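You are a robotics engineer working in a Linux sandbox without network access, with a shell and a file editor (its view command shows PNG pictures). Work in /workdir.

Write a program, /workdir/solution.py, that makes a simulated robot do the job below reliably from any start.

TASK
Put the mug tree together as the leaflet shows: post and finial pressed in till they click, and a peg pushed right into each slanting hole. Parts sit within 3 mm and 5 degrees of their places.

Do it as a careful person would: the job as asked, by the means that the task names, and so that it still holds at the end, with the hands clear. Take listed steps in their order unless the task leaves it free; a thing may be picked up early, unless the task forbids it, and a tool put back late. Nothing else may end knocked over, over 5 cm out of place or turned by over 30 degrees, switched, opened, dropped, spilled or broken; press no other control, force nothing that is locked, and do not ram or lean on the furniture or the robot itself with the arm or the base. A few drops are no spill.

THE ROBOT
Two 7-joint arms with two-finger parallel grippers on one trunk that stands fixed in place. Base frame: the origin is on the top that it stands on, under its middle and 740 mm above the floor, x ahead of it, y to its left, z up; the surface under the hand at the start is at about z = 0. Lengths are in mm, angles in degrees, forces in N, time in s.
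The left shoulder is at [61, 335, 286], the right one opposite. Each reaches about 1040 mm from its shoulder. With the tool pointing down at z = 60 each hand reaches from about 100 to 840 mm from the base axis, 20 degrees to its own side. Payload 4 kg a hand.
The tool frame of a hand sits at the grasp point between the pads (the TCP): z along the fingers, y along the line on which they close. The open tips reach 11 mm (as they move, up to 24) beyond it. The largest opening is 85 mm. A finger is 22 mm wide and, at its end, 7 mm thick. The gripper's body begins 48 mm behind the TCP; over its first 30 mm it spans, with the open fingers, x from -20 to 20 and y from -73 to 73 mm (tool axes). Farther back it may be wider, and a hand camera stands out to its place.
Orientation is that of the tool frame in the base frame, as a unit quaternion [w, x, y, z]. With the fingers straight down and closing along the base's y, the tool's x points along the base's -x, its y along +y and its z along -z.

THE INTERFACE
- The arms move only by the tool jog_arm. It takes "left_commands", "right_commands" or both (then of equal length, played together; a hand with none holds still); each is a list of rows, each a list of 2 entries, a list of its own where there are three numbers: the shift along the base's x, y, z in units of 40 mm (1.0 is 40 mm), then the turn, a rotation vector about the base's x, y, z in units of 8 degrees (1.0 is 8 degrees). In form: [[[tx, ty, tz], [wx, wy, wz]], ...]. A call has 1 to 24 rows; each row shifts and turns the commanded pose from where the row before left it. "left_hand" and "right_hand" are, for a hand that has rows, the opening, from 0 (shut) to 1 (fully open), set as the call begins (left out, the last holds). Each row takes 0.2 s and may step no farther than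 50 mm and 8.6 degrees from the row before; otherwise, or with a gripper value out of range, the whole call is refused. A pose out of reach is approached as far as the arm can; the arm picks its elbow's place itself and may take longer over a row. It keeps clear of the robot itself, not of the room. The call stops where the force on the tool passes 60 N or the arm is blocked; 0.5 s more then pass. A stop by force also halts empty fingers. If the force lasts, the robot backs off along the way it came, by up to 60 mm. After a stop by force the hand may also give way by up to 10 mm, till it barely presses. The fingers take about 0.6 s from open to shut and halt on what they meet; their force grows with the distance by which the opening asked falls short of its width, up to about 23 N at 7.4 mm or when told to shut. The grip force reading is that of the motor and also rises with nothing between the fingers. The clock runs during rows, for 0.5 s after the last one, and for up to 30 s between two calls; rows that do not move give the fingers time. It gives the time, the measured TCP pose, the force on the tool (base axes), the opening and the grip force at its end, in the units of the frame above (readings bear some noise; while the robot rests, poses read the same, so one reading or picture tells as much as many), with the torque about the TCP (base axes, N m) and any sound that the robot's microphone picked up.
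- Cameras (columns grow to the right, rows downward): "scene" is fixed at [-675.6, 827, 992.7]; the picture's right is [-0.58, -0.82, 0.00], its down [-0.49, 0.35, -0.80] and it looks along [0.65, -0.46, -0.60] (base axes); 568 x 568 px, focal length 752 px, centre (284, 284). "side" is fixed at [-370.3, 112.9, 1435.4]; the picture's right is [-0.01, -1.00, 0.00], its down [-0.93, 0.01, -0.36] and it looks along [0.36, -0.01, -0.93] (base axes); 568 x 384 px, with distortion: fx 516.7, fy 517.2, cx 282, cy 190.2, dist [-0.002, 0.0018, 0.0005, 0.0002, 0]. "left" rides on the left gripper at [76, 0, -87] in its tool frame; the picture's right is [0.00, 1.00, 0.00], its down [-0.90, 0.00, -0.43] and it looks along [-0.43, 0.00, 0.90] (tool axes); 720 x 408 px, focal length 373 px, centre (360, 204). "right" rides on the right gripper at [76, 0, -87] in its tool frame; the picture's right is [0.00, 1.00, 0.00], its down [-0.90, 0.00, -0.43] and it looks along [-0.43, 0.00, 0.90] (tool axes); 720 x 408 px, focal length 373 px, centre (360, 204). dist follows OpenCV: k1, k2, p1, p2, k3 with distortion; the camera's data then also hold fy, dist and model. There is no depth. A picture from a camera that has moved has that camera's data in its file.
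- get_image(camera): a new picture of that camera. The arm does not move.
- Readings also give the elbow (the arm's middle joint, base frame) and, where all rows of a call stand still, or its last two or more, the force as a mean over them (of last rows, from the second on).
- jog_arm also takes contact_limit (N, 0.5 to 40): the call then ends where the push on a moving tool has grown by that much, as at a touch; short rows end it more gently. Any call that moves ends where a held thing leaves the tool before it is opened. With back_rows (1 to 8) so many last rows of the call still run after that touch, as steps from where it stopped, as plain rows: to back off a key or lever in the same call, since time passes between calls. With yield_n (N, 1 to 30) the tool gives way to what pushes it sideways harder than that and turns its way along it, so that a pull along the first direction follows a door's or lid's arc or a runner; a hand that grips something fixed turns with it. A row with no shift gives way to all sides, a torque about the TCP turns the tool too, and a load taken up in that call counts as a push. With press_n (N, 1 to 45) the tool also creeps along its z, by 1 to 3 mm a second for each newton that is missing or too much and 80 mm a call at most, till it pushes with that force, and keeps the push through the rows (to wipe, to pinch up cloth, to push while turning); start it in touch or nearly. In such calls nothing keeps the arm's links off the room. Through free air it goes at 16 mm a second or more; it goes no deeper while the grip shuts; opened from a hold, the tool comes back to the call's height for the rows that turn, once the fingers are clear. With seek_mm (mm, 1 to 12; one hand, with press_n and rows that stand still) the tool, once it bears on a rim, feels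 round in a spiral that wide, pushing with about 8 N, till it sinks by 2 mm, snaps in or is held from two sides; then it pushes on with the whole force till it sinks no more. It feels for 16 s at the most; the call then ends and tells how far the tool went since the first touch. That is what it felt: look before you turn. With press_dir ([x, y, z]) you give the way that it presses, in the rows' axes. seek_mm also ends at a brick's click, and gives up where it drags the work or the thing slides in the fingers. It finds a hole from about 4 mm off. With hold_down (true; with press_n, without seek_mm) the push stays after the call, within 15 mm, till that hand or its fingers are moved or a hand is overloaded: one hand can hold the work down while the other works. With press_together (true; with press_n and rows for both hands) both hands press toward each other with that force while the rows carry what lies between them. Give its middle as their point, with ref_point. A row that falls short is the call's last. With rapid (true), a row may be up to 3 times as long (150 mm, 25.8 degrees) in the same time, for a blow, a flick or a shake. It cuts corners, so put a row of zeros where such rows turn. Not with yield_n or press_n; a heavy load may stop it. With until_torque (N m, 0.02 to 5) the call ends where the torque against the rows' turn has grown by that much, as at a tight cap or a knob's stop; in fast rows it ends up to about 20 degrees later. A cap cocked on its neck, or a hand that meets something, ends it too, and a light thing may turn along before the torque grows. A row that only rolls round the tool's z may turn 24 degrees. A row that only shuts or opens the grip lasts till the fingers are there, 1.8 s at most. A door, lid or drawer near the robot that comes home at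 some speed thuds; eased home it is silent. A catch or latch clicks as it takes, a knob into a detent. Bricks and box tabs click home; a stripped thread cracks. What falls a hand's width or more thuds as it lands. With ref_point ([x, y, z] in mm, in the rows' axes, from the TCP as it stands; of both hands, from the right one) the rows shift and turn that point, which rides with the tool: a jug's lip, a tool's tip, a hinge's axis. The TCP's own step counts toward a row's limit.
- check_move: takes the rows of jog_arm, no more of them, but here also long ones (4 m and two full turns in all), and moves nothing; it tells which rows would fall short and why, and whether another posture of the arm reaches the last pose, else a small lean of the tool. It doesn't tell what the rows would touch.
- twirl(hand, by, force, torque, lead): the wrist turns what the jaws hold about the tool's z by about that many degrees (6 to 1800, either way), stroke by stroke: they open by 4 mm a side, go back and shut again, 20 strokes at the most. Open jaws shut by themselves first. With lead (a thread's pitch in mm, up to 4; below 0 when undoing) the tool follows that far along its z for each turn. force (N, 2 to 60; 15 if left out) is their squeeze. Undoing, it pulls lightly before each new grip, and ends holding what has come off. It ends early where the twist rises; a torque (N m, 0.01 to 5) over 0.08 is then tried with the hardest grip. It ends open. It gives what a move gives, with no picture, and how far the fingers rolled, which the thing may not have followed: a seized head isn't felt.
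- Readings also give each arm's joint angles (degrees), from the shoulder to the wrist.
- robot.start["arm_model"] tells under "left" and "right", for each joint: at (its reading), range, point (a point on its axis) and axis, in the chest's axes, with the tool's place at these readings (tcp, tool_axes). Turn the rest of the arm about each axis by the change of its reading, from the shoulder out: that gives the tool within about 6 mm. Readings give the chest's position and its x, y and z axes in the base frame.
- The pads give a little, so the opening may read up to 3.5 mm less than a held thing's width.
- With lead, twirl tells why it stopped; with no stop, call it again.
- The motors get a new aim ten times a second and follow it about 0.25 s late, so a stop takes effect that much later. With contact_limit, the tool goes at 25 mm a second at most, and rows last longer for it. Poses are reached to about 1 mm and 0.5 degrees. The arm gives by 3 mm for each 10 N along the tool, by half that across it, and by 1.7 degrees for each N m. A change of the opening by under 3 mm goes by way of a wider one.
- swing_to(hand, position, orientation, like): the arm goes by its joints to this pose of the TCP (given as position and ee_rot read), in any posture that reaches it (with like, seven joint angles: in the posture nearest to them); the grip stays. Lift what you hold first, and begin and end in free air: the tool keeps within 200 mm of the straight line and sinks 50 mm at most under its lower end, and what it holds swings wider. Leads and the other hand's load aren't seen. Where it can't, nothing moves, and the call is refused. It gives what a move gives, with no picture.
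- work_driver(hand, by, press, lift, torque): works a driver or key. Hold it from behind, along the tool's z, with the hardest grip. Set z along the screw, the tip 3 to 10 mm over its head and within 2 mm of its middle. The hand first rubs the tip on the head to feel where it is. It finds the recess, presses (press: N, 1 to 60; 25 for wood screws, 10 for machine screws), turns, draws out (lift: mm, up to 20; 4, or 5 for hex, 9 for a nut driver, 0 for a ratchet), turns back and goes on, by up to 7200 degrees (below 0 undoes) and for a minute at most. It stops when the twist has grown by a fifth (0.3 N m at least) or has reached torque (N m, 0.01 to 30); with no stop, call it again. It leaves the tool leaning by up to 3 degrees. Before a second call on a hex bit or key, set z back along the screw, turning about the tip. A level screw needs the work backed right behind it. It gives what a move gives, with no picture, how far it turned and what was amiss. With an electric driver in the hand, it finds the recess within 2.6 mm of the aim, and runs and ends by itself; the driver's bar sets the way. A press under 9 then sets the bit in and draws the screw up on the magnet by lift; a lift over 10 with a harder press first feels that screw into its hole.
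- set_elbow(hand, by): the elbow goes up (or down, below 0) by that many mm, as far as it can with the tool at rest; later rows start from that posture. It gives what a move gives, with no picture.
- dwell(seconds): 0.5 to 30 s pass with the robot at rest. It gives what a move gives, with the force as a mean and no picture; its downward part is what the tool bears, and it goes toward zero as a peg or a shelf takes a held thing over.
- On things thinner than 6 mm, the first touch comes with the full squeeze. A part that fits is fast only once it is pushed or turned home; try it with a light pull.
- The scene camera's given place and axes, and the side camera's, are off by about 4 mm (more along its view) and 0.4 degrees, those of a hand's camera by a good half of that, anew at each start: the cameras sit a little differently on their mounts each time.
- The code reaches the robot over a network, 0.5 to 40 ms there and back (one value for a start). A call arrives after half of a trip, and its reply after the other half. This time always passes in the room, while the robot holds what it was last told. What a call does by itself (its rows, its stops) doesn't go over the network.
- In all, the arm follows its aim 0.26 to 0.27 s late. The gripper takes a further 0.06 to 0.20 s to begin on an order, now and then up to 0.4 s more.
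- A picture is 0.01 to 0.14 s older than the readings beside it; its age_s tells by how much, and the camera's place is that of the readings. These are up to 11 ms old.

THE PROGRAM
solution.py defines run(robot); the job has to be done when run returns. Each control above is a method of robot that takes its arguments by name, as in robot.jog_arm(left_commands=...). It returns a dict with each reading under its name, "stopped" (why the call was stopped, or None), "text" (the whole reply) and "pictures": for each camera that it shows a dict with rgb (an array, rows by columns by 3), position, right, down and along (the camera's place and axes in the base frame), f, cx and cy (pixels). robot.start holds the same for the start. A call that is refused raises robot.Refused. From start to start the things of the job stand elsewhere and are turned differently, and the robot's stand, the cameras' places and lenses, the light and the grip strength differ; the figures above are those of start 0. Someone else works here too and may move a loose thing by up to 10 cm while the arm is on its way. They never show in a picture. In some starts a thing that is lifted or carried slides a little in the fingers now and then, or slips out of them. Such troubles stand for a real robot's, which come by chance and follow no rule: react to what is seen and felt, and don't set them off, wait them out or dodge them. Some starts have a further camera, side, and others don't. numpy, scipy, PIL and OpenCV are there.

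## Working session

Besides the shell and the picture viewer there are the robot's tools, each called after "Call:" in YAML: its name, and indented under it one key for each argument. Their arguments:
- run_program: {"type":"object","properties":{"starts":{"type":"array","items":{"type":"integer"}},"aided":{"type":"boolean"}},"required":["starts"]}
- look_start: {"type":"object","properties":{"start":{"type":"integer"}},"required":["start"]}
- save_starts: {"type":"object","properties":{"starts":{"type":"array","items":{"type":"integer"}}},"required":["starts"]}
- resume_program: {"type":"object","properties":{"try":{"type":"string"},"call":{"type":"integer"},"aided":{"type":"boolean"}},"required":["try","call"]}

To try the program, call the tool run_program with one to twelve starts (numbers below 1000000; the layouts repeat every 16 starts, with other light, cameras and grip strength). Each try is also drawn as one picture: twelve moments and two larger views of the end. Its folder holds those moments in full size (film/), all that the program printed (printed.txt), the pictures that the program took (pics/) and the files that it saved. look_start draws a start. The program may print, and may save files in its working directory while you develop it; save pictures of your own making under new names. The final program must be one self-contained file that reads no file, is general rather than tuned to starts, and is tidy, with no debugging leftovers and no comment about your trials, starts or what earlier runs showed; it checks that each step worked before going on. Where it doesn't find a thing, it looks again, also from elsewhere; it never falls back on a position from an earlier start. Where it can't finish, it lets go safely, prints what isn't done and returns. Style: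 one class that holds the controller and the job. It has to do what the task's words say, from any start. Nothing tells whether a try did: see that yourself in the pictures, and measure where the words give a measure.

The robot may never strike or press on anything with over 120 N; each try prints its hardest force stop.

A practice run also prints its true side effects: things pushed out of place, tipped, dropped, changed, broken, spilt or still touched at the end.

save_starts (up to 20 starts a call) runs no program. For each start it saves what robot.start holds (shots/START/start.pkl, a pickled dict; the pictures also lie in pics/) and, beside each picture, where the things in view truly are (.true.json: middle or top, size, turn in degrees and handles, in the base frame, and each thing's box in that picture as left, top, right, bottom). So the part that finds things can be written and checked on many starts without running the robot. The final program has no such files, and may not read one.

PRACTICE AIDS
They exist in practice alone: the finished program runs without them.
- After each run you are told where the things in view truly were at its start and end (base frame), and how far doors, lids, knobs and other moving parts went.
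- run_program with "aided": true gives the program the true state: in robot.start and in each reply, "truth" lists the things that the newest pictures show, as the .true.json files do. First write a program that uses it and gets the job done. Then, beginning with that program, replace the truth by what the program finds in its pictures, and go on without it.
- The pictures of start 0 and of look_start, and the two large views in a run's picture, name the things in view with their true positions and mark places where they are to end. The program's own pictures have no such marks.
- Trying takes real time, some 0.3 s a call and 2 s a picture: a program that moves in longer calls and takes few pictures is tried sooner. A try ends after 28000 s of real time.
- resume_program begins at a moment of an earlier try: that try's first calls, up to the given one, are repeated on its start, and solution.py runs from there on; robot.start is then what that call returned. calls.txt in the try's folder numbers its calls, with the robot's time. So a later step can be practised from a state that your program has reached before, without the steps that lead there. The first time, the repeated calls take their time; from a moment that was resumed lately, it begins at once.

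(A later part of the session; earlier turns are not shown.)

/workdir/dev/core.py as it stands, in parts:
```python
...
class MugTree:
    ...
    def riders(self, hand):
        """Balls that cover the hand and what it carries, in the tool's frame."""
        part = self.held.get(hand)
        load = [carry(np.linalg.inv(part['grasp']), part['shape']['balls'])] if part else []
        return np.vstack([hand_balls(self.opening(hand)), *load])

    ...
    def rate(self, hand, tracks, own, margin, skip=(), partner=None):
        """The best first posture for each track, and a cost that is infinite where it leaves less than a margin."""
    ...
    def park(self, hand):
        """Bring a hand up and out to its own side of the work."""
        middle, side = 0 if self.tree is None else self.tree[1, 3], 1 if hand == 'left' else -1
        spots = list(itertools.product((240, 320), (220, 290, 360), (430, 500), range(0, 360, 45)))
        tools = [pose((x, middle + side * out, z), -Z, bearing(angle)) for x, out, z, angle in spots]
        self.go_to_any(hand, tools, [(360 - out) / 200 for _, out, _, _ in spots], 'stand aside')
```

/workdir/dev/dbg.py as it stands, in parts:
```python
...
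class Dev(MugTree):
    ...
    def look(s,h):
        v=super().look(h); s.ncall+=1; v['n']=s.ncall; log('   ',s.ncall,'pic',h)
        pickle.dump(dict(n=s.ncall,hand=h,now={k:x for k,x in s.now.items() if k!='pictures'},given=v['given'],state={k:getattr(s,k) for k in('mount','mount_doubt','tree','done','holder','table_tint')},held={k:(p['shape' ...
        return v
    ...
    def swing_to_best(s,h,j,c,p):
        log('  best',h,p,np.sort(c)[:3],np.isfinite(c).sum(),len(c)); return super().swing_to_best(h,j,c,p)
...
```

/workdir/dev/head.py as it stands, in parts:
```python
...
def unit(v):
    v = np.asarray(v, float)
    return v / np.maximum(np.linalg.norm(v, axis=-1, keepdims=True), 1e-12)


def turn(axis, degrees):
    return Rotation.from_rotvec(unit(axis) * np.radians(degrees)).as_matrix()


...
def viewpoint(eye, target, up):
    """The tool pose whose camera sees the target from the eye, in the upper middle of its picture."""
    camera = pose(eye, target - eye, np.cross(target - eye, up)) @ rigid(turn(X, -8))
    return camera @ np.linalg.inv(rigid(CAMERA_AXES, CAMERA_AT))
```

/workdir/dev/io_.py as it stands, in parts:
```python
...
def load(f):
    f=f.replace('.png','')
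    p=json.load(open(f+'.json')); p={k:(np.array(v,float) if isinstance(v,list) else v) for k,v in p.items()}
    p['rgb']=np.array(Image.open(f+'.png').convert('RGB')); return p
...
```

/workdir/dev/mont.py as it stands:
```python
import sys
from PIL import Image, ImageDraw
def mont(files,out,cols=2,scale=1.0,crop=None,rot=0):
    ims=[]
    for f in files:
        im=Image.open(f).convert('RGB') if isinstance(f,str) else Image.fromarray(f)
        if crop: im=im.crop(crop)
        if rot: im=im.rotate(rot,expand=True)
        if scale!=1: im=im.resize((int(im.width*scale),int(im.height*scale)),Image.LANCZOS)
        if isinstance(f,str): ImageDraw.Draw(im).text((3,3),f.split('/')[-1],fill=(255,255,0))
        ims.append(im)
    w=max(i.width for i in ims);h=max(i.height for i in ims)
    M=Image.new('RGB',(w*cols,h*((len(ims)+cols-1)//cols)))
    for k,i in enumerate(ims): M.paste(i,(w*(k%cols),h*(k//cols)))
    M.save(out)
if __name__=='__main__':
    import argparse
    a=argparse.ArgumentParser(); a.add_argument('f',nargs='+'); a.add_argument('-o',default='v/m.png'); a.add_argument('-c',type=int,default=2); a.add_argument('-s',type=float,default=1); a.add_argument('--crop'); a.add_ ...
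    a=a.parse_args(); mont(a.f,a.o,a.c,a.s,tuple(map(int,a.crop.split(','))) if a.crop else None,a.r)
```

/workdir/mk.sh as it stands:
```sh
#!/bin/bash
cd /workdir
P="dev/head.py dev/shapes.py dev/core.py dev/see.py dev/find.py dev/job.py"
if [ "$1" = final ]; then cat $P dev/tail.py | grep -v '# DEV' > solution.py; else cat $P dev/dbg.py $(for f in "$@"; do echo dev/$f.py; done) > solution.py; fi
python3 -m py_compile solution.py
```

Call:
run_program:
  starts: [0]
  aided: true

```text
start 0: the program ran to its end; ended at 857 s after 550 calls; force stops 0; side effects: none; picture: runs/022_start0/film.png
truly, at the start (base frame, mm): mug tree foot middle [175.0, 17.0, 11.0], turned 95.0 degrees; maple peg middle [3.0, 221.0, 45.0], turned -81.0 degrees; maple peg middle [11.0, 167.0, 45.0], turned -81.0 degrees; maple peg middle [57.0, 229.0, 45.0], turned -81.0 degrees; maple peg middle [65.0, 176.0, 45.0], turned -81.0 degrees; maple peg middle [111.0, 238.0, 45.0], turned -81.0 degrees; maple peg middle [120.0, 184.0, 45.0], turned -81.0 degrees; mug tree post middle [232.0, -262.0, 120.0], turned 161.0 degrees; maple finial middle [0.0, -144.0, 24.0], turned -46.0 degrees; leaflet middle [447.0, 570.0, 133.0], turned -90.0 degrees; leaflet middle [427.0, -17.0, 133.0], turned -83.0 degrees; yellow pen blank middle [255.0, 420.0, 40.0], turned -90.0 degrees; end bushing middle [207.0, 420.0, 27.0], turned -90.0 degrees; purple pen blank middle [255.0, 720.0, 44.0], turned -90.0 degrees; right peg board middle [183.0, 420.0, 20.0], turned -90.0 degrees; black spacer middle [159.0, 420.0, 25.0], turned -90.0 degrees
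truly, at the end (base frame, mm): mug tree foot middle [177.0, 18.0, 11.0], turned -31.0 degrees; maple peg middle [208.0, -12.0, 219.0], turned -127.0 degrees; maple peg middle [167.0, -24.0, 165.0], turned 139.0 degrees; maple peg middle [148.0, 51.0, 219.0], turned -164.0 degrees; maple peg middle [135.0, 7.0, 111.0], turned -102.0 degrees; maple peg middle [190.0, 60.0, 165.0], turned 102.0 degrees; maple peg middle [219.0, 28.0, 111.0], turned 110.0 degrees; mug tree post middle [177.0, 18.0, 126.0], turned 14.0 degrees; maple finial middle [177.0, 18.0, 260.0], turned -6.0 degrees; yellow pen blank middle [255.0, 420.0, 40.0], turned -90.0 degrees; leaflet middle [447.0, 570.0, 133.0], turned -90.0 degrees; end bushing middle [207.0, 420.0, 27.0], turned -90.0 degrees; black spacer middle [159.0, 420.0, 25.0], turned -90.0 degrees; knurled mandrel nut middle [198.0, 345.0, 8.0], turned -90.0 degrees; right peg board middle [183.0, 420.0, 20.0], turned -90.0 degrees
The mug tree is put together.
```

View /workdir/runs/022_start0/film.png

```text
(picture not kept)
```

```bash
cd /workdir; grep -v '^    ' runs/022_start0/log.txt | grep -v 'best\|cand' | cut -c1-175 | sed -n '1,175p'; tail -1 runs/022_start0/log.txt
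```

```text
> stand_back call 0 t=0.0
> survey call 2 t=2.1
  fit1 [6, 10, 14] foot [174.8  16.9  -0.1] el 90.0 az -126.0 yaw -1.2 share 0.94/810 d [-0.2   1.87 -0.12  0.03 -0.02 -1.22] err [-0.2 -0.1 -0.1] 0 95.0
  fit2 [6, 10, 14] post [174.9  16.7   3.8] el 89.4 az -114.1 yaw -1.2 share 0.02/1254 d [ 0.12 -0.18 -2.05  0.49 -0.2  -0.  ] err [-57.6 277.6   3.8] 0 161.0
  in_hole post None None
< survey cpu 23.1
> carry_out post call 42 t=99.3
> fetch post call 42 t=99.3
  fit3 [46] post [ 232.2 -262.1    0.6] el 89.7 az 138.4 yaw 0.1 share 0.74/221 d [ 0.13  0.44  0.25 -0.02 -0.13  0.08] err [-0.1  0.3  0.6] 0 161.0
  fit4 [55] post [ 251.8 -260.4   70.5] el 82.7 az -177.8 yaw -1.0 share 0.25/213 d [-6.49 -0.6   2.59 -0.35  1.27  0.1 ] err [ 5.5  1.  -0.5] 0 161.0
  fit5 [55] post [ 232.  -262.2   69.7] el 89.5 az 104.5 yaw 3.4 share 0.43/185 d [-2.44 -0.32 -1.49 -0.03 -3.9   0.07] err [ 0.7  0.8 -0.3] 0 161.0
< fetch cpu 3.2
> insert right post call 55 t=132.3
  fit6 [59, 62] post [175.1  17.2  52.6] el 89.8 az -106.0 yaw -15.7 share 0.64/377 d [-1.13 -0.3  -0.28  1.54  0.95 -0.44] err [1.  0.9 0.6] 0 141.0
  fit6 [59, 62] foot [175.6  17.4  -0.1] el 89.9 az 53.6 yaw -0.0 share 0.73/170 d [ 0.8   0.49 -0.1  -0.06  0.04  1.17] err [ 0.6  0.4 -0.1] 0 95.0
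  fit7 [65, 67, 72] post [174.2  16.4  27.5] el 89.5 az 64.4 yaw -15.1 share 0.70/618 d [-1.67  0.21 -1.87  1.14  0.02 -0.38] err [-0.4  0.4  0.5] 0 141.0
  fit7 [65, 67, 72] foot [174.9  16.9  -0.1] el 89.9 az 51.6 yaw -1.7 share 0.62/264 d [-0.74 -0.43 -0.13 -0.05  0.04 -1.62] err [-0.1 -0.1 -0.1] 0 95.0
  push post tip [ 0.82 -0.17  4.8 ]
  pushed True short 0.8068569242498674
> inspect call 89 t=184.9
  fit8 [93, 96] tree [175.2  17.5   0.1] el 90.0 az 3.8 yaw -1.1 share 0.88/383 d [ 0.32  0.55  0.08 -0.    0.04  0.61] err [0.3 0.5 0.1] 0 141.0
  fit9 [93, 96] tree [175.4  17.5   0.1] el 90.0 az -41.3 yaw 140.4 share 0.87/449 d [-0.09 -0.14  0.07 -0.   -0.03  0.49] err [0.4 0.5 0.1] 0 141.0
  fit10 [93, 96] peg [172.3  20.2  87.4] el 31.0 az 141.7 yaw -39.4 share 0.06/69 d [ 0.05 -0.01  0.14 -0.21 -0.1  -0.  ] err [  22.3 -140.1   65.3] 0 -81.0
  in_hole lower peg 1 None None
  fit11 [93, 96] peg [179.1  14.5  87.5] el 30.0 az -39.6 yaw 140.4 share 0.00/91 d [0. 0. 0. 0. 0. 0.] err [  88.8 -194.1   64.7] 0 -81.0
  in_hole lower peg 2 None None
  fit12 [93, 96] peg [178.8  19.  137. ] el 34.8 az -163.1 yaw 20.0 share 0.07/88 d [ 0.06  0.04  0.67 -0.97  2.1   0.  ] err [  23.8 -175.6  117.4] 0 -81.0
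  in_hole middle peg 1 None None
  fit13 [93, 96] peg [175.8  17.7 138.9] el 32.9 az 16.3 yaw -159.7 share 0.07/130 d [ 0.07 -0.01 -1.71 -0.6   0.96  0.  ] err [  91.7 -155.8  118. ] 0 -81.0
  in_hole middle peg 2 None None
  fit14 [93, 96] peg [174.4   9.  197.9] el 23.8 az -100.1 yaw 80.5 share 0.06/108 d [ 0.11  0.08  6.52 -0.97 -3.08 -0.  ] err [  47.2 -215.1  170.9] 0 -81.0
  in_hole upper peg 1 None None
  fit15 [93, 96] peg [176.6  24.9 197.2] el 29.8 az 79.9 yaw -99.5 share 0.02/121 d [ 0.1  -0.06  3.22 -0.4  -0.21 -0.  ] err [  63.4 -121.1  174.3] 0 -81.0
  in_hole upper peg 2 None None
  fit16 [93, 96] finial [175.4  17.4 235.8] el 89.9 az -116.9 yaw 140.4 share 0.03/109 d [ 0.01  0.1  -0.25 -0.09  0.01 -0.  ] err [175.4 161.3 235.3] 0 -46.0
  in_hole finial None None
< carry_out cpu 11.8
> carry_out lower peg 1 call 98 t=205.2
> fetch lower peg 1 call 98 t=205.2
  fit17 [102] peg [118.8 185.7  -0. ] el 89.6 az -19.4 yaw -30.0 share 0.68/117 d [-0.32  0.66 -0.04 -0.09  0.1   0.  ] err [-1.   1.6 -0.5] 0 -81.0
  fit18 [111] peg [119.1 186.   69.3] el 89.7 az 28.7 yaw -29.1 share 0.74/123 d [-1.18 -0.7  -0.37 -0.65 -1.12  0.42] err [-0.7  1.1 -1.2] 0 -80.0
< fetch cpu 6.8
> turn_tree right lower peg 1 call 111 t=227.8
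> plan_turn right lower peg 1 call 111 t=227.8
< plan_turn cpu 3.3
  fit19 [117] tree [175.4  16.8   0. ] el 90.0 az -89.4 yaw 141.6 share 0.95/121 d [-0.47  0.49  0.   -0.01 -0.01  1.18] err [ 0.4 -0.2  0. ] 0 141.0
  fit20 [117] tree [175.5  17.    0.1] el 90.0 az 18.5 yaw 143.0 share 0.97/144 d [ 0.04 -0.14  0.07  0.01 -0.01  1.34] err [ 0.5 -0.   0.1] 0 141.0
  fit21 [126] tree [175.4  17.5   0. ] el 89.9 az 77.5 yaw -60.6 share 0.79/141 d [-0.42 -0.96  0.02 -0.04 -0.05 -0.61] err [-0.6  0.7  0. ] 0 -62.0
  fit22 [126] tree [175.3  17.3   0.1] el 90.0 az 131.3 yaw -61.8 share 0.86/188 d [ 0.1  -0.21  0.12  0.01 -0.04  2.8 ] err [-0.8  0.4  0.1] 0 -62.0
> insert right lower peg 1 call 126 t=263.2
  fit23 [129, 131] peg [196.3 -20.1 115.2] el 34.9 az -61.8 yaw 58.2 share 0.90/208 d [ 0.61  0.71 -1.77  0.83 -1.32 -0.49] err [-0.5  0.7 -0.3] 55 25.0
  fit23 [129, 131] tree [175.6  17.5   0.1] el 89.8 az 151.7 yaw -61.7 share 0.79/359 d [ 0.04  0.4   0.12  0.1  -0.15  0.14] err [-0.7  0.7  0.1] 0 -62.0
  fit24 [134, 136] peg [186.3  -2.6 100.9] el 35.5 az -61.7 yaw 59.0 share 0.89/197 d [-0.31 -0.15  0.28 -0.4   0.39  0.22] err [-0.6  0.5 -0.2] 55 25.0
  fit24 [134, 136] tree [175.9  17.3   0.1] el 89.8 az 148.0 yaw -62.4 share 0.77/392 d [ 0.3   0.13  0.11  0.11 -0.19 -0.76] err [-0.5  0.6  0.1] 0 -62.0
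  push lower peg 1 tip [-0.55  0.35  5.  ]
  pushed True short -0.013385416507861864
  fit25 [150, 152] peg [177.9  12.1  87.7] el 35.0 az -62.5 yaw 58.3 share 0.58/190 d [-0.79 -0.05  1.23  0.15  2.81 -0.11] err [-0.2 -0.2  0.2] 55 25.0
  fit25 [150, 152] tree [175.9  17.2   0.1] el 89.8 az 152.6 yaw -62.6 share 0.76/420 d [ 0.1   0.02  0.13  0.11 -0.16 -0.11] err [-0.4  0.4  0.1] 0 -62.0
  fit26 [156, 158] peg [177.8  13.1  88. ] el 32.2 az -64.3 yaw 117.5 share 0.94/195 d [ 0.03  0.14 -0.12  0.66  0.66 -0.  ] err [-0.9  0.2 -0.3] 58 27.0
  in_hole lower peg 1 [0.3 0.1 0.3] [-2.9  1.4]
< carry_out cpu 14.7
> carry_out lower peg 2 call 162 t=298.9
> fetch lower peg 2 call 162 t=298.9
  fit27 [167] peg [ 63.8 177.1   0.2] el 89.5 az -12.9 yaw -15.0 share 0.66/122 d [-0.44  0.54  0.14 -0.16 -0.01  0.01] err [-0.8  1.  -0.3] 0 -81.0
  fit28 [177] peg [ 66.7 175.5  70.2] el 88.3 az 139.6 yaw -15.4 share 0.77/124 d [-1.64 -0.44 -0.52 -1.41 -0.52  0.78] err [-0.3  1.4 -0.3] 1 -81.0
< fetch cpu 6.1
> turn_tree right lower peg 2 call 177 t=326.6
> plan_turn right lower peg 2 call 177 t=326.6
< plan_turn cpu 4.0
  fit29 [185] tree [175.7  17.2   0. ] el 90.0 az -146.5 yaw -61.5 share 0.92/120 d [-0.08 -0.28  0.01  0.04  0.    1.07] err [-0.4  0.1  0. ] 0 -62.0
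  fit30 [185] tree [175.8  17.3   0.1] el 90.0 az -155.4 yaw -60.4 share 0.96/143 d [-0.07  0.15  0.08  0.01 -0.    1.05] err [-0.3  0.3  0.1] 0 -62.0
  fit31 [196] tree [176.3  17.3   0. ] el 89.9 az 68.8 yaw 103.2 share 0.77/142 d [ 0.87  0.2   0.    0.06  0.08 -1.91] err [-0.6  0.5  0. ] 0 103.0
  fit32 [196] tree [176.1  17.2   0.1] el 89.9 az 105.7 yaw 103.9 share 0.84/190 d [-0.06  0.23  0.11 -0.    0.06  1.71] err [-0.9  0.3  0.1] 0 103.0
> insert right lower peg 2 call 196 t=370.4
  fit33 [199, 201] peg [185.5 -24.1 114. ] el 35.8 az -74.2 yaw 33.8 share 0.91/209 d [ 1.77  0.01  0.12  0.05 -1.8   0.01] err [-0.6  1.2 -0. ] 54 -8.0
  fit33 [199, 201] tree [176.5  17.3   0.1] el 89.8 az 115.2 yaw 104.0 share 0.76/367 d [-0.03 -0.34  0.11 -0.04  0.19  0.12] err [-0.7  0.6  0.1] 0 103.0
  fit34 [204, 206] peg [181.8  -6.2 100.2] el 35.2 az -75.7 yaw 32.6 share 0.91/196 d [-0.08  0.02 -0.84 -0.12 -0.14  0.07] err [-0.2  0.5 -0.2] 55 -9.0
  fit34 [204, 206] tree [176.8  17.1   0.1] el 89.8 az 123.7 yaw 103.5 share 0.76/450 d [-0.2  -0.34  0.12 -0.07  0.18 -0.59] err [-0.4  0.5  0.1] 0 103.0
  push lower peg 2 tip [-0.34 -0.17  4.61]
  pushed True short 0.08809957274872333
  fit35 [220, 222] peg [177.1  12.2  87.2] el 35.5 az -75.6 yaw 32.9 share 0.61/198 d [ 1.83 -0.22  1.43 -0.04 -0.6  -0.01] err [0.1 1.2 0. ] 55 -10.0
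  fit35 [220, 222] tree [176.8  17.1   0.1] el 89.8 az 122.7 yaw 102.9 share 0.67/465 d [-0.02  0.03  0.11 -0.06  0.17 -0.53] err [-0.4  0.5  0.1] 0 103.0
  fit36 [226, 228] peg [177.2  12.8  87.8] el 30.7 az -75.8 yaw 103.0 share 0.93/196 d [ 0.29  0.36  0.87  0.71  0.31 -0.  ] err [-0.4  0.7 -0.4] 59 -7.0
  in_hole lower peg 2 [0.3 0.5 0. ] [-4.4 -1.2]
< carry_out cpu 15.5
> carry_out middle peg 1 call 232 t=407.0
> fetch middle peg 1 call 232 t=407.0
  fit37 [237] peg [110.5 238.9  -0.1] el 89.6 az 4.0 yaw -29.9 share 0.73/124 d [-0.32  0.43  0.03 -0.61  0.06  0.05] err [-0.2  0.9 -0.7] 0 -81.0
  fit38 [246] peg [112.7 237.3  70. ] el 89.0 az 90.1 yaw -29.0 share 0.77/124 d [-0.72 -0.82 -2.13 -1.16 -0.74  0.65] err [-0.3  0.1  0.5] 1 -80.0
< fetch cpu 5.4
> turn_tree right middle peg 1 call 246 t=431.5
> plan_turn right middle peg 1 call 246 t=431.5
< plan_turn cpu 3.6
  fit39 [252] tree [176.1  17.2   0. ] el 89.9 az 114.5 yaw 102.9 share 0.90/120 d [ 0.28  0.66  0.01 -0.01  0.06  0.02] err [-1.   0.4  0. ] 0 103.0
  fit40 [252] tree [176.1  17.1   0.1] el 89.9 az 112.4 yaw 103.8 share 0.94/146 d [-0.18  0.03  0.05 -0.01  0.06 -0.65] err [-0.9  0.2  0.1] 0 103.0
  fit41 [260] tree [175.1  17.5   0. ] el 89.9 az -108.1 yaw -135.4 share 0.73/146 d [-0.5  -0.41  0.04 -0.03  0.06 -0.37] err [ 0.1 -0.6  0. ] 0 -136.0
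  fit42 [260] tree [175.3  17.7   0.1] el 89.9 az -55.5 yaw -136.3 share 0.79/190 d [-0.23  0.03  0.13 -0.05  0.01 -4.44] err [ 0.4 -0.4  0.1] 0 -136.0
> insert right middle peg 1 call 260 t=460.6
  fit43 [263, 265] peg [185.7 -23.9 168.1] el 34.8 az -75.5 yaw -3.9 share 0.79/222 d [ 0.89 -0.31 -1.84 -0.45 -1.    0.27] err [-0.1  0.7 -0.4] 55 -61.0
  fit43 [263, 265] tree [175.2  17.9   0.1] el 89.9 az -19.4 yaw -136.1 share 0.84/423 d [-0.14 -0.23  0.09 -0.08 -0.04  0.28] err [0.4 0.9 0.1] 0 -136.0
  fit44 [268, 270] peg [181.1  -5.3 154.3] el 35.0 az -76.2 yaw -4.6 share 0.81/214 d [ 1.33  0.39 -0.74 -0.01 -0.92  0.06] err [-0.2  0.3 -0.2] 55 -61.0
  fit44 [268, 270] tree [175.4  17.6   0.1] el 89.9 az 5.6 yaw -135.8 share 0.77/474 d [ 0.11  0.29  0.14 -0.06 -0.08  0.25] err [0.6 0.7 0.1] 0 -136.0
  push middle peg 1 tip [0.43 0.19 4.64]
  pushed True short -0.20993028410125456
  fit45 [284, 286] peg [176.8  13.7 141.5] el 34.5 az -75.5 yaw -3.5 share 0.50/204 d [ 1.36  0.35  1.85 -0.04  0.91  0.09] err [-0.1  1.2 -0.3] 56 -58.0
  fit45 [284, 286] tree [175.6  17.6   0.2] el 89.9 az 31.7 yaw -135.8 share 0.74/523 d [-0.12  0.18  0.16 -0.02 -0.08  0.01] err [0.7 0.7 0.2] 0 -136.0
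  fit46 [290, 292] peg [176.7  12.9 142.3] el 30.9 az -74.3 yaw 104.0 share 0.84/229 d [ 0.21 -0.04 -2.07  0.09 -1.09  0.  ] err [-0.   0.1  0.2] 59 -54.0
  in_hole middle peg 1 [0.5 0.3 0.6] [-4.1 -1.2]
< carry_out cpu 13.7
> carry_out middle peg 2 call 296 t=499.1
> fetch middle peg 2 call 296 t=499.1
  fit47 [301] peg [ 10.9 168.    0.4] el 89.8 az 68.6 yaw -15.0 share 0.64/123 d [ 0.11  0.47 -0.08 -0.16  0.08 -0.  ] err [-0.   1.2 -0.1] 0 -81.0
  fit48 [309] peg [ 17.3 165.8  69.5] el 84.8 az 155.3 yaw -14.2 share 0.56/127 d [-1.68 -0.77 -0.71 -1.43  0.55  0.85] err [ 1.7  0.5 -0.2] 1 -81.0
< fetch cpu 4.3
> turn_tree right middle peg 2 call 309 t=521.4
> plan_turn right middle peg 2 call 309 t=521.4
< plan_turn cpu 3.9
  fit49 [315] tree [175.   17.5   0. ] el 90.0 az -142.4 yaw -134.8 share 0.92/118 d [ 0.47 -0.28  0.01  0.    0.04  0.99] err [-0.   0.4  0. ] 0 -135.0
  fit50 [315] tree [175.1  17.6   0.1] el 90.0 az -106.4 yaw -134.0 share 0.95/147 d [-0.13  0.    0.07 -0.    0.01  0.81] err [0.1 0.5 0.1] 0 -135.0
  fit51 [323] tree [176.   17.4   0. ] el 89.9 az 110.5 yaw 88.3 share 0.75/142 d [ 1.77  0.38  0.02 -0.04  0.09 -1.62] err [-1.1  0.6  0. ] 0 89.0
  fit52 [323] tree [176.   17.2   0.1] el 89.9 az 142.3 yaw 87.7 share 0.83/186 d [-0.17  0.01  0.11 -0.05  0.03 -4.03] err [-1.1  0.3  0.1] 0 89.0
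> insert right middle peg 2 call 323 t=549.9
  fit53 [326, 328] peg [213.7   0.3 171.8] el 32.4 az -37.4 yaw -108.1 share 0.84/219 d [ 0.15  0.28 -0.97  0.54 -1.51 -0.4 ] err [-0.5  0.5 -0.4] 58 -148.0
  fit53 [326, 328] tree [176.   17.4  -0. ] el 89.8 az 89.7 yaw 88.6 share 0.76/385 d [ 0.23 -0.06 -0.02 -0.01  0.19  0.82] err [-1.   0.9 -0. ] 0 89.0
  fit54 [331, 333] peg [195.5   5.2 153.4] el 35.4 az -31.1 yaw -103.1 share 0.82/216 d [-0.1   0.13  0.38  0.19 -0.47 -0.11] err [-0.4  0.5  0.1] 55 -146.0
  fit54 [331, 333] tree [176.1  17.6   0. ] el 89.8 az 99.5 yaw 88.6 share 0.67/452 d [ 0.13 -0.09  0.03 -0.03  0.15  0.03] err [0.1 0.9 0. ] 0 89.0
  push middle peg 2 tip [0.37 0.09 5.18]
  pushed True short -0.47885858384372354
  fit55 [347, 349] peg [179.4  15.6 140.6] el 34.9 az -32.0 yaw -103.6 share 0.49/206 d [ 0.19 -0.66  1.85  0.17  1.83 -0.04] err [-0.7  1.2 -1. ] 55 -147.0
  fit55 [347, 349] tree [175.7  16.8   0.2] el 89.8 az 98.7 yaw 86.0 share 0.66/485 d [-0.74  0.42  0.24 -0.04  0.18 -2.64] err [-0.4  0.2  0.2] 0 89.0
  fit56 [353, 355] peg [180.1  14.7 141.9] el 31.0 az -32.0 yaw 145.7 share 0.87/234 d [-0.08 -0.38 -0.95 -0.24  0.01 -0.  ] err [-0.5  0.5 -0.2] 59 -139.0
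  in_hole middle peg 2 [-0.  -0.4  0.5] [-4.1 -1.7]
< carry_out cpu 13.1
> carry_out upper peg 1 call 359 t=587.6
> fetch upper peg 1 call 359 t=587.6
  fit57 [363] peg [ 57.7 229.2   1.4] el 89.4 az -36.5 yaw -45.0 share 0.79/122 d [ 1.85 -0.87 -0.09  0.34 -0.75 -0.07] err [ 1.  -0.1  0.9] 0 -81.0
  fit58 [371] peg [ 60.  229.   71.3] el 89.3 az -43.3 yaw -44.8 share 0.73/123 d [-0.86  0.37 -0.96  0.08  0.73 -0.04] err [ 1.4 -0.4  0.8] 0 -81.0
< fetch cpu 3.6
> turn_tree right upper peg 1 call 371 t=606.3
> plan_turn right upper peg 1 call 371 t=606.3
< plan_turn cpu 2.7
  fit59 [377] tree [176.3  17.2   0. ] el 89.9 az 132.6 yaw 84.4 share 0.92/120 d [ 0.36 -0.56  0.02 -0.05  0.05 -1.57] err [0.2 0.3 0. ] 0 89.0
  fit60 [377] tree [176.4  17.1   0.1] el 90.0 az 129.0 yaw 86.1 share 0.93/148 d [-0.06 -0.09  0.07 -0.03  0.03 -1.33] err [0.3 0.2 0.1] 0 89.0
  fit61 [385] tree [175.8  16.5   0. ] el 89.9 az -167.2 yaw 166.0 share 0.75/147 d [ 0.23 -0.78  0.01 -0.03  0.06  1.44] err [-0.3 -0.5  0. ] 0 167.0
  fit62 [385] tree [176.   16.8   0.1] el 90.0 az 83.4 yaw 171.0 share 0.77/180 d [-0.16 -0.25  0.12  0.02  0.    1.49] err [ 0.  -0.2  0.1] 0 167.0
> insert right upper peg 1 call 385 t=633.8
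  fit63 [388, 390] peg [191.  -22.6 221.4] el 35.2 az -70.0 yaw 11.5 share 0.88/213 d [-1.64  0.91 -0.37  0.28  1.77 -0.14] err [0.5 1.2 0. ] 55 -16.0
  fit63 [388, 390] tree [176.1  16.9   0.2] el 89.8 az 46.7 yaw 166.4 share 0.75/331 d [-0.05 -0.19  0.2   0.14 -0.09 -4.64] err [0.4 0.2 0.2] 0 167.0
  fit64 [393, 395] peg [183.2  -5.5 209.1] el 35.0 az -73.5 yaw 9.8 share 0.83/217 d [-1.41  0.73 -0.84 -0.35  1.04  0.17] err [ 0.6  0.6 -0.4] 55 -17.0
  fit64 [393, 395] tree [176.2  16.6   0.2] el 89.8 az 57.1 yaw 165.8 share 0.71/375 d [-0.11  0.28  0.19  0.18 -0.06 -0.58] err [ 0.4 -0.   0.2] 0 167.0
  push upper peg 1 tip [-0.33 -0.21  4.78]
  pushed True short 0.23779601597982394
  fit65 [411, 413] peg [177.3  13.1 195.5] el 34.7 az -73.5 yaw 10.2 share 0.56/217 d [ 2.04  0.81  2.87  0.46 -1.15 -0.29] err [-0.3  1.1 -1.2] 55 -19.0
  fit65 [411, 413] tree [176.2  16.7   0.3] el 89.8 az 55.3 yaw 173.6 share 0.67/411 d [-0.   -0.04  0.26  0.14 -0.06  7.81] err [ 0.4 -0.1  0.3] 0 167.0
  fit66 [417, 419] peg [177.3  12.4 196.1] el 31.9 az -73.3 yaw 113.0 share 0.80/238 d [ 0.06 -0.31  1.49 -0.79 -1.26  0.  ] err [0.2 0.3 0.7] 58 -22.0
  in_hole upper peg 1 [0.4 1.1 0.2] [-2.9  6. ]
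< carry_out cpu 10.8
> carry_out upper peg 2 call 423 t=673.1
> fetch upper peg 2 call 423 t=673.1
  fit67 [428] peg [  8.  216.7   6.6] el 88.7 az -40.9 yaw -45.1 share 0.67/119 d [ 6.   -5.11 -1.45  0.59  0.02 -0.09] err [ 5.7 -5.   6.1] 0 -81.0
  fit68 [436] peg [ 10.  215.5  77.4] el 89.6 az 68.0 yaw -45.3 share 0.69/127 d [-0.69 -0.19  1.31 -0.36  0.44  0.2 ] err [ 6.1 -5.2  7.9] 1 -81.0
< fetch cpu 2.8
> turn_tree right upper peg 2 call 436 t=695.0
> plan_turn right upper peg 2 call 436 t=695.0
< plan_turn cpu 3.2
  fit69 [442] tree [175.7  16.9   0. ] el 90.0 az -145.7 yaw 174.8 share 0.93/121 d [ 0.51 -0.15  0.01 -0.02  0.02  1.16] err [-0.4 -0.2  0. ] 0 167.0
  fit70 [442] tree [175.8  17.    0.1] el 90.0 az -69.4 yaw 168.3 share 0.95/147 d [-0.08 -0.16  0.08 -0.   -0.    1.04] err [-0.2  0.   0.1] 0 167.0
  fit71 [450] tree [176.4  19.5   0. ] el 90.0 az 51.9 yaw 16.2 share 0.71/136 d [-0.96  0.96  0.01 -0.02  0.02  1.01] err [-0.5  0.6  0. ] 0 14.0
  fit72 [450] tree [176.4  19.2   0.1] el 90.0 az -101.0 yaw 14.1 share 0.77/172 d [-0.14 -0.27  0.12  0.04 -0.02  0.4 ] err [-0.7  0.1  0.1] 0 14.0
> insert right upper peg 2 call 450 t=723.6
  fit73 [453, 455] peg [204.5  -5.2 227.2] el 34.1 az -45.6 yaw -92.2 share 0.57/221 d [-2.32  0.74  5.56 -0.2   5.24  0.13] err [ 3.3 -2.6  3.2] 56 -122.0
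  fit73 [453, 455] tree [177.  19.   0.] el 89.9 az -141.1 yaw 15.3 share 0.74/292 d [ 0.53 -0.34  0.02  0.02 -0.05  1.19] err [-0.1 -0.   0. ] 0 14.0
  fit74 [458, 460] peg [189.9   6.  204.9] el 35.3 az -45.0 yaw -90.6 share 0.67/250 d [ 0.22  0.73  4.42 -0.14  0.96 -0.41] err [-0.4  0.3 -0.4] 55 -121.0
  fit74 [458, 460] tree [177.2  18.6   0.1] el 89.9 az -166.7 yaw 15.3 share 0.72/329 d [ 0.13 -0.54  0.07 -0.   -0.07 -0.03] err [ 0.1 -0.5  0.1] 0 14.0
  fit75 [463, 465] peg [192.9   1.5 207.5] el 34.9 az -44.1 yaw -90.6 share 0.71/239 d [-1.84 -0.01 -0.58 -0.21  0.93  0.18] err [ 0.1  1.1 -1. ] 55 -121.0
END ['finial', 'lower peg 1', 'lower peg 2', 'middle peg 1', 'middle peg 2', 'post', 'upper peg 1', 'upper peg 2'] 1270.9508821964264 128.856413956 [('foot', [177.0, 18.0, 11.0], -31.0, 0), (' peg', [208.0, -12.0, 219.0], -127.0, 60), (' peg', [167.0, -24.0, 165.0], 139.0, 60), (' peg', [148.0, 51.0, 219.0], -164.0, 60), (' peg', [135.0, 7.0, 111.0], -102.0, 60), (' peg', [190.0, 60.0, 165.0], 102.0, 60), (' peg', [219.0, 28.0, 111.0], 110.0, 60), ('post', [177.0, 18.0, 126.0], 14.0, 0), ('nial', [177.0, 18.0, 260.0], -6.0, 0)]
```

```bash
cd /workdir && grep -v '^    ' runs/022_start0/log.txt | grep -v 'best\|cand' | cut -c1-175 | sed -n '176,230p'; cat > dev/t22.py <<'E'
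import pickle,sys,numpy as np
def looks(d):
    f=open(d+'/looks.pkl','rb')
    while 1:
        try: yield pickle.load(f)
        except EOFError: return
if __name__=='__main__':
  last=None
  for L in looks(sys.argv[1]):
    T=L['now'].get('truth',[]); p=[t for t in T if t['name']=='mug tree post']
    if not p: continue
    c=np.array(p[0]['centre']); o=[]
    for t in T:
        d=np.array(t['centre'])-c
        if t['name']=='maple peg' and np.hypot(*d[:2])<47 and t['centre'][2]>100: o.append((int(t['centre'][2]),int(round((np.degrees(np.arctan2(d[1],d[0]))-p[0]['yaw']+30)%360-30)),t['tilt']))
    o.sort()
    if o and [x[2] for x in o]!=last: print(L['n'],L['now']['time_s'],o); last=[x[2] for x in o]
  print([t for t in T if t['name']=='maple peg'][0])
E
python3 dev/t22.py runs/022_start0
```

```text
  fit75 [463, 465] tree [177.1  18.6   0.1] el 89.9 az -174.5 yaw 15.3 share 0.73/323 d [-0.14  0.1   0.07 -0.02 -0.09  0.04] err [-0.1  0.6  0.1] 0 14.0
  push upper peg 2 tip [0.6  0.51 4.58]
  pushed True short -0.4088580808613197
  fit76 [479, 481] peg [179.9  15.6 195.7] el 35.0 az -45.1 yaw -91.4 share 0.46/250 d [ 0.87  0.13  0.7  -0.62 -0.04  0.33] err [-0.4  0.7  0.2] 55 -122.0
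  fit76 [479, 481] tree [176.9  18.5   0.1] el 89.9 az 95.9 yaw 10.5 share 0.71/342 d [-0.24 -0.06  0.1  -0.1   0.01 -4.84] err [-0.2  0.7  0.1] 0 14.0
  fit77 [485, 487] peg [180.1  15.1 195.9] el 31.4 az -44.4 yaw 130.5 share 0.78/225 d [-0.36 -0.31 -0.57 -0.21  0.81 -0.  ] err [-0.8  0.6  0.1] 59 -123.0
  in_hole upper peg 2 [ 0.2 -0.1  0.4] [-3.5 -4.3]
< carry_out cpu 11.8
> carry_out finial call 491 t=764.6
> fetch finial call 491 t=764.6
  fit78 [496] finial [   1.5 -144.2    1.6] el 89.4 az 131.7 yaw 0.1 share 0.83/94 d [ 1.59 -0.22 -0.37  0.44 -0.32  0.04] err [1.3 0.  1.1] 0 -46.0
  fit79 [505] finial [   1.1 -141.4   70.7] el 89.0 az -142.7 yaw 0.4 share 0.86/111 d [-1.62  0.33 -1.52  0.63 -1.11 -0.35] err [0.8 0.4 0.2] 1 -46.0
< fetch cpu 3.2
> insert left finial call 505 t=786.5
  fit80 [509, 513] finial [176.9  18.8 276. ] el 89.4 az 30.3 yaw 40.7 share 0.85/163 d [-1.2   0.38 -0.17  0.6   2.91 -0.4 ] err [0.1 0.9 0.5] 1 -6.0
  fit80 [509, 513] tree [177.6  18.8   0.1] el 89.9 az 79.6 yaw 10.4 share 0.74/327 d [ 0.76  0.15  0.06 -0.05  0.02 -0.1 ] err [0.6 0.9 0.1] 0 14.0
  fit81 [516, 518, 522] finial [176.9  18.7 251.3] el 89.6 az -179.6 yaw 40.8 share 0.84/233 d [-0.78 -0.2   0.01  0.    0.5   0.02] err [-0.3  0.7 -0.2] 0 -6.0
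  fit81 [516, 518, 522] tree [177.2  18.7   0. ] el 89.9 az 85.2 yaw 10.5 share 0.73/470 d [-0.36 -0.02  0.05 -0.06  0.02  0.18] err [0.2 0.8 0. ] 0 14.0
  push finial tip [0.01 0.46 5.28]
  pushed True short 0.37628028189315393
> inspect call 537 t=831.1
  fit82 [540, 544] tree [177.3  19.3   0. ] el 90.0 az 51.7 yaw 10.7 share 0.82/375 d [ 0.16  0.57  0.04 -0.02  0.02  0.19] err [0.3 1.3 0. ] 0 14.0
  fit83 [540, 544] tree [177.3  19.2   0. ] el 90.0 az 31.9 yaw -167.9 share 0.82/380 d [ 0.03  0.05  0.01  0.01 -0.03  1.42] err [0.3 1.3 0. ] 0 14.0
  fit84 [540, 544] peg [172.2  18.4  88.3] el 30.0 az -164.0 yaw 12.1 share 0.85/104 d [ 0.39 -0.01 -0.76  0.84 -0.63 -0.  ] err [ 0.2  0.8 -0.5] 60 -102.0
  in_hole lower peg 1 [0.5 0.3 0.8] [-4.9 -3.4]
  fit85 [540, 544] peg [182.3  20.7  88.1] el 30.2 az 12.1 yaw -167.8 share 0.86/136 d [ 0.25 -0.05  0.92 -1.54 -0.8  -0.  ] err [ 0.9  0.7 -0.5] 60 110.0
  in_hole lower peg 2 [ 0.3 -0.4  0.7] [-4.8  0. ]
  fit86 [540, 544] peg [175.9  14.5 141.9] el 30.4 az -104.3 yaw 72.1 share 0.77/81 d [0.35 0.04 0.81 2.65 0.35 0.  ] err [-0.6  1.3 -0.6] 60 139.0
  in_hole middle peg 1 [ 0.2 -0.1  0.4] [-4.6 -3.1]
  fit87 [540, 544] peg [178.8  24.9 142.1] el 30.2 az 71.9 yaw -107.9 share 0.85/108 d [ 0.73 -0.05 -7.41  0.54 -1.36  0.  ] err [ 0.8  1.5 -0.6] 60 102.0
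  in_hole middle peg 2 [-0.1 -0.3  1.3] [-4.8  0.2]
  fit88 [540, 544] peg [180.7  15.5 196.3] el 30.2 az -44.1 yaw 132.2 share 0.92/101 d [ 0.07 -0.08  0.62 -0.11 -0.6   0.  ] err [ 0.3  0.7 -0.4] 60 -127.0
  in_hole upper peg 1 [0.5 0.1 0.7] [-4.7 -3.3]
  fit89 [540, 544] peg [174.8  23.9 196. ] el 30.1 az 129.6 yaw -47.7 share 0.69/108 d [ 0.13  0.06 -0.51 -2.18 -0.35  0.  ] err [ 2.3  2.5 -0.7] 60 -164.0
  in_hole upper peg 2 [0.2 1.2 0.6] [-4.8  2.2]
  fit90 [540, 544] finial [177.3  19.3 236.7] el 89.8 az 50.9 yaw -167.9 share 0.83/110 d [-0.11  0.21  0.89 -0.09 -0.12 -0.  ] err [0.3 1.3 0.2] 0 -6.0
  in_hole finial [ 0.1 -0.   0.7] [-0.1 -0.1]
< carry_out cpu 10.8
> stand_back call 546 t=853.4
END ['finial', 'lower peg 1', 'lower peg 2', 'middle peg 1', 'middle peg 2', 'post', 'upper peg 1', 'upper peg 2'] 1270.9508821964264 128.856413956 [('foot', [177.0, 18.0, 11.
150 283.7 [(113, -1, 56)]
152 284.9 [(113, -1, 55)]
156 288.9 [(112, -1, 58)]
196 370.4 [(111, -1, 59)]
220 391.0 [(111, -1, 59), (113, 179, 55)]
226 396.4 [(111, -1, 59), (111, 180, 59)]
260 460.6 [(111, 181, 59), (112, -1, 58)]
263 463.5 [(111, -2, 58), (111, 182, 59)]
284 481.4 [(111, -2, 58), (111, 182, 60), (167, 61, 56)]
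290 486.5 [(111, -2, 58), (111, 181, 60), (165, 62, 59)]
301 511.9 [(111, -2, 59), (111, 180, 60), (165, 60, 60)]
323 549.9 [(110, -3, 60), (110, 180, 61), (164, 60, 61)]
347 570.8 [(110, -3, 60), (110, 181, 61), (164, 59, 61), (167, 239, 55)]
353 576.0 [(110, -3, 60), (110, 181, 61), (164, 59, 61), (165, 239, 59)]
363 596.8 [(111, -3, 60), (111, 181, 60), (165, 59, 60), (165, 240, 58)]
411 656.0 [(111, -2, 60), (111, 180, 60), (165, 61, 60), (166, 239, 58), (221, 120, 55)]
417 661.2 [(111, -2, 60), (111, 180, 60), (165, 61, 60), (166, 239, 58), (219, 119, 58)]
428 685.5 [(111, -2, 60), (111, 181, 60), (165, 60, 60), (165, 238, 58), (219, 119, 59)]
450 723.6 [(111, -2, 60), (111, 182, 60), (165, 58, 59), (165, 241, 59), (219, 119, 58)]
453 726.4 [(111, -2, 60), (111, 182, 60), (165, 58, 59), (165, 243, 59), (219, 119, 59)]
458 730.6 [(111, -2, 60), (111, 182, 60), (165, 58, 60), (165, 243, 59), (219, 119, 59)]
479 747.7 [(111, -2, 60), (111, 181, 60), (165, 59, 60), (165, 242, 59), (219, 118, 59), (221, 301, 55)]
485 753.1 [(111, -2, 60), (111, 181, 60), (165, 58, 60), (165, 242, 59), (219, 118, 59), (219, 301, 59)]
496 776.3 [(111, -1, 60), (111, 181, 60), (165, 59, 60), (165, 241, 60), (219, 117, 60), (219, 302, 60)]
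{'name': 'maple peg', 'centre': [208.0, -12.0, 219.0], 'size': [16.0, 16.0, 89.0], 'yaw': -127.0, 'tilt': 60, 'foot_top_z': [188.0, 249.0]}
```

```bash
cd /workdir && ls . dev v 2>/dev/null | head -150 | tr '\n' ' '; ls runs | tr '\n' ' '; grep -il 'leaflet' dev/*.py *.py *.md 2>/dev/null; cat notes* 2>/dev/null | head -50
```

```text
.: __pycache__ dev fake_run.py log.txt mk.sh pics runs shots shots.pkl solution.py start0 t1.py t10.py t11.py t12.py t13.py t14.py t15.py t16.py t17.py t18.py t2.py t3.py t4.py t5.py t6.py t7.py t8.py t9.py v  dev: base.py cal0.pkl ck.py core.py core_old.py data.py dbg.py e1.py e2.py e3.py e4.py e5.py e6.py ex.py feas.py find.py head.py io_.py job.py mont.py off.py res.py see.py see_old.py see_sift.py shapes.py shapes_old.py t20.py t21.py t22.py tail.py truth0.py  v: a.png b.png m.png m2.png sc0.png sc1.png sc2.png sc3.png 002_start0 003_start9 004_start0 005_start0 006_start0 007_start0 008_start16 008_start31 009_start17 009_start18 009_start19 009_start21 009_start22 009_start25 009_start30 009_start47 010_start0 011_start0 012_start0 013_start0 014_start0 015_start0 016_start0 017_start0 018_start0 019_start0 020_start0 021_start0 022_start0 dev/core.py
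dev/feas.py
dev/find.py
dev/job.py
dev/shapes.py
dev/truth0.py
solution.py
t1.py
t18.py
t9.py
```

```bash
cd /workdir && for r in 002_start0 003_start9 004_start0; do echo $r $(ls runs/$r/pics | grep png | tr '\n' ' '); done; python3 dev/mont.py $(ls runs/002_start0/pics/*.png | tail -12) -c 4 -s 0.5 -o /tmp/m.png
```

```text
002_start0 000_left.png 000_right.png 000_scene.png 000_side.png 002_right.png 004_right.png 006_right.png 009_right.png 012_right.png 015_right.png 018_right.png 021_right.png 023_right.png 024_scene.png
003_start9 000_left.png 000_right.png 000_scene.png 000_side.png 004_right.png 006_right.png 009_right.png 011_right.png 014_right.png 018_right.png 020_right.png 025_left.png 027_left.png 029_left.png 032_left.png 034_left.png 036_left.png 038_left.png 042_right.png 044_right.png
004_start0 000_left.png 000_right.png 000_scene.png 000_side.png
```

View /tmp/m.png

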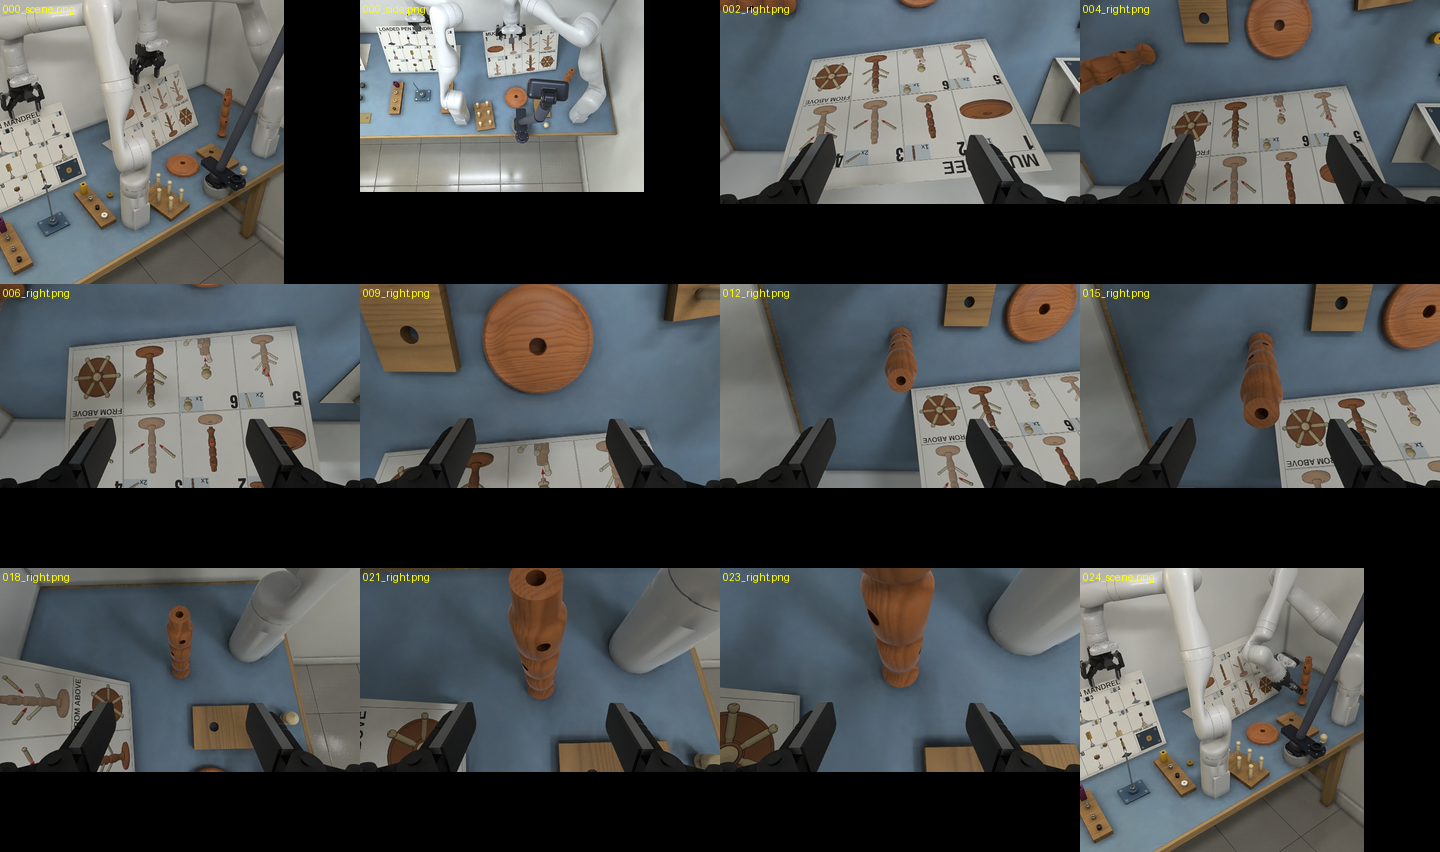

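```bash
cd /workdir && cat > dev/e7.py <<'E'
RESUME='/workdir/runs/022_start0/ck42.gz'
def assemble(s):
    R=turn(Z,7); n=R@np.array([-np.cos(np.radians(27)),0,np.sin(np.radians(27))]); up=R@np.array([np.sin(np.radians(27)),0,np.cos(np.radians(27))]); rt=R@-Y
    c=np.array([427,-17,133.])
    for u,v,d in ((52,-80,150),(155,-85,150),(52,-80,125),(52,45,135),(155,45,135),(-155,-80,135)):
        t=c+u*rt+v*up; h='right' if u>0 else 'left'
        tools=[viewpoint(t+d*unit(n+a*up+b*rt),t,w) for w in (up,-up,rt,-rt) for a in(0,0.2,0.4) for b in(-.2,0,.2)]
        pen=[a*3+abs(b)*3 for w in range(4) for a in(0,0.2,0.4) for b in(-.2,0,.2)]
        try:
            if h=='left': s.park('right')
            s.swing_to_best(h,*(lambda j,c:(j,c+pen))(*s.rate(h,np.array(tools)[:,None],s.riders(h),8)),'x'); s.look(h)
        except Failed as e: print(e)
Dev.assemble=assemble
E
./mk.sh res e7
```

```text
(no output)
```

Call:
resume_program:
  try: "022_start0"
  call: 42
  aided: true

```text
start 0: the program ran to its end; ended at 119 s after 7 calls; force stops 0; side effects: none; picture: runs/023_start0/film.png
truly, at the start (base frame, mm): mug tree foot middle [175.0, 17.0, 11.0], turned 95.0 degrees; maple peg middle [3.0, 221.0, 45.0], turned -81.0 degrees; maple peg middle [11.0, 167.0, 45.0], turned -81.0 degrees; maple peg middle [57.0, 229.0, 45.0], turned -81.0 degrees; maple peg middle [65.0, 176.0, 45.0], turned -81.0 degrees; maple peg middle [111.0, 238.0, 45.0], turned -81.0 degrees; maple peg middle [120.0, 184.0, 45.0], turned -81.0 degrees; mug tree post middle [232.0, -262.0, 120.0], turned 161.0 degrees; maple finial middle [0.0, -144.0, 24.0], turned -46.0 degrees; leaflet middle [447.0, 570.0, 133.0], turned -90.0 degrees; leaflet middle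 [427.0, -17.0, 133.0], turned -83.0 degrees; yellow pen blank middle [255.0, 420.0, 40.0], turned -90.0 degrees; end bushing middle [207.0, 420.0, 27.0], turned -90.0 degrees; purple pen blank middle [255.0, 720.0, 44.0], turned -90.0 degrees; right peg board middle [183.0, 420.0, 20.0], turned -90.0 degrees; black spacer middle [159.0, 420.0, 25.0], turned -90.0 degrees
truly, at the end (base frame, mm): mug tree foot middle [175.0, 17.0, 11.0], turned 95.0 degrees; maple peg middle [3.0, 221.0, 45.0], turned -81.0 degrees; maple peg middle [11.0, 167.0, 45.0], turned -81.0 degrees; maple peg middle [57.0, 229.0, 45.0], turned -81.0 degrees; maple peg middle [65.0, 176.0, 45.0], turned -81.0 degrees; maple peg middle [111.0, 238.0, 45.0], turned -81.0 degrees; maple peg middle [120.0, 184.0, 45.0], turned -81.0 degrees; mug tree post middle [232.0, -262.0, 120.0], turned 161.0 degrees; maple finial middle [0.0, -144.0, 24.0], turned -46.0 degrees; yellow pen blank middle [255.0, 420.0, 40.0], turned -90.0 degrees; leaflet middle [447.0, 570.0, 133.0], turned -90.0 degrees; end bushing middle [207.0, 420.0, 27.0], turned -90.0 degrees; black spacer middle [159.0, 420.0, 25.0], turned -90.0 degrees; knurled mandrel nut middle [198.0, 345.0, 8.0], turned -90.0 degrees; right peg board middle [183.0, 420.0, 20.0], turned -90.0 degrees
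the right arm finds no way to x
the right arm finds no way to x
the right arm finds no way to x
the right arm finds no way to x
the left arm finds no way to x
```

```bash
cd /workdir && sed -i 's/for u,v,d in (.*/for u,v,d in ((52,-50,190),(155,-50,190),(52,-80,190),(52,45,170),(155,45,170),(-155,-50,190)):/; s/for a in(0,0.2,0.4)/for a in(0,0.2,0.4,0.7)/g; s/s.riders(h),8/s.riders(h),2/' dev/e7.py && ./mk.sh res e7; ls runs/023_start0/pics
```

```text
065_right.json
065_right.png
```

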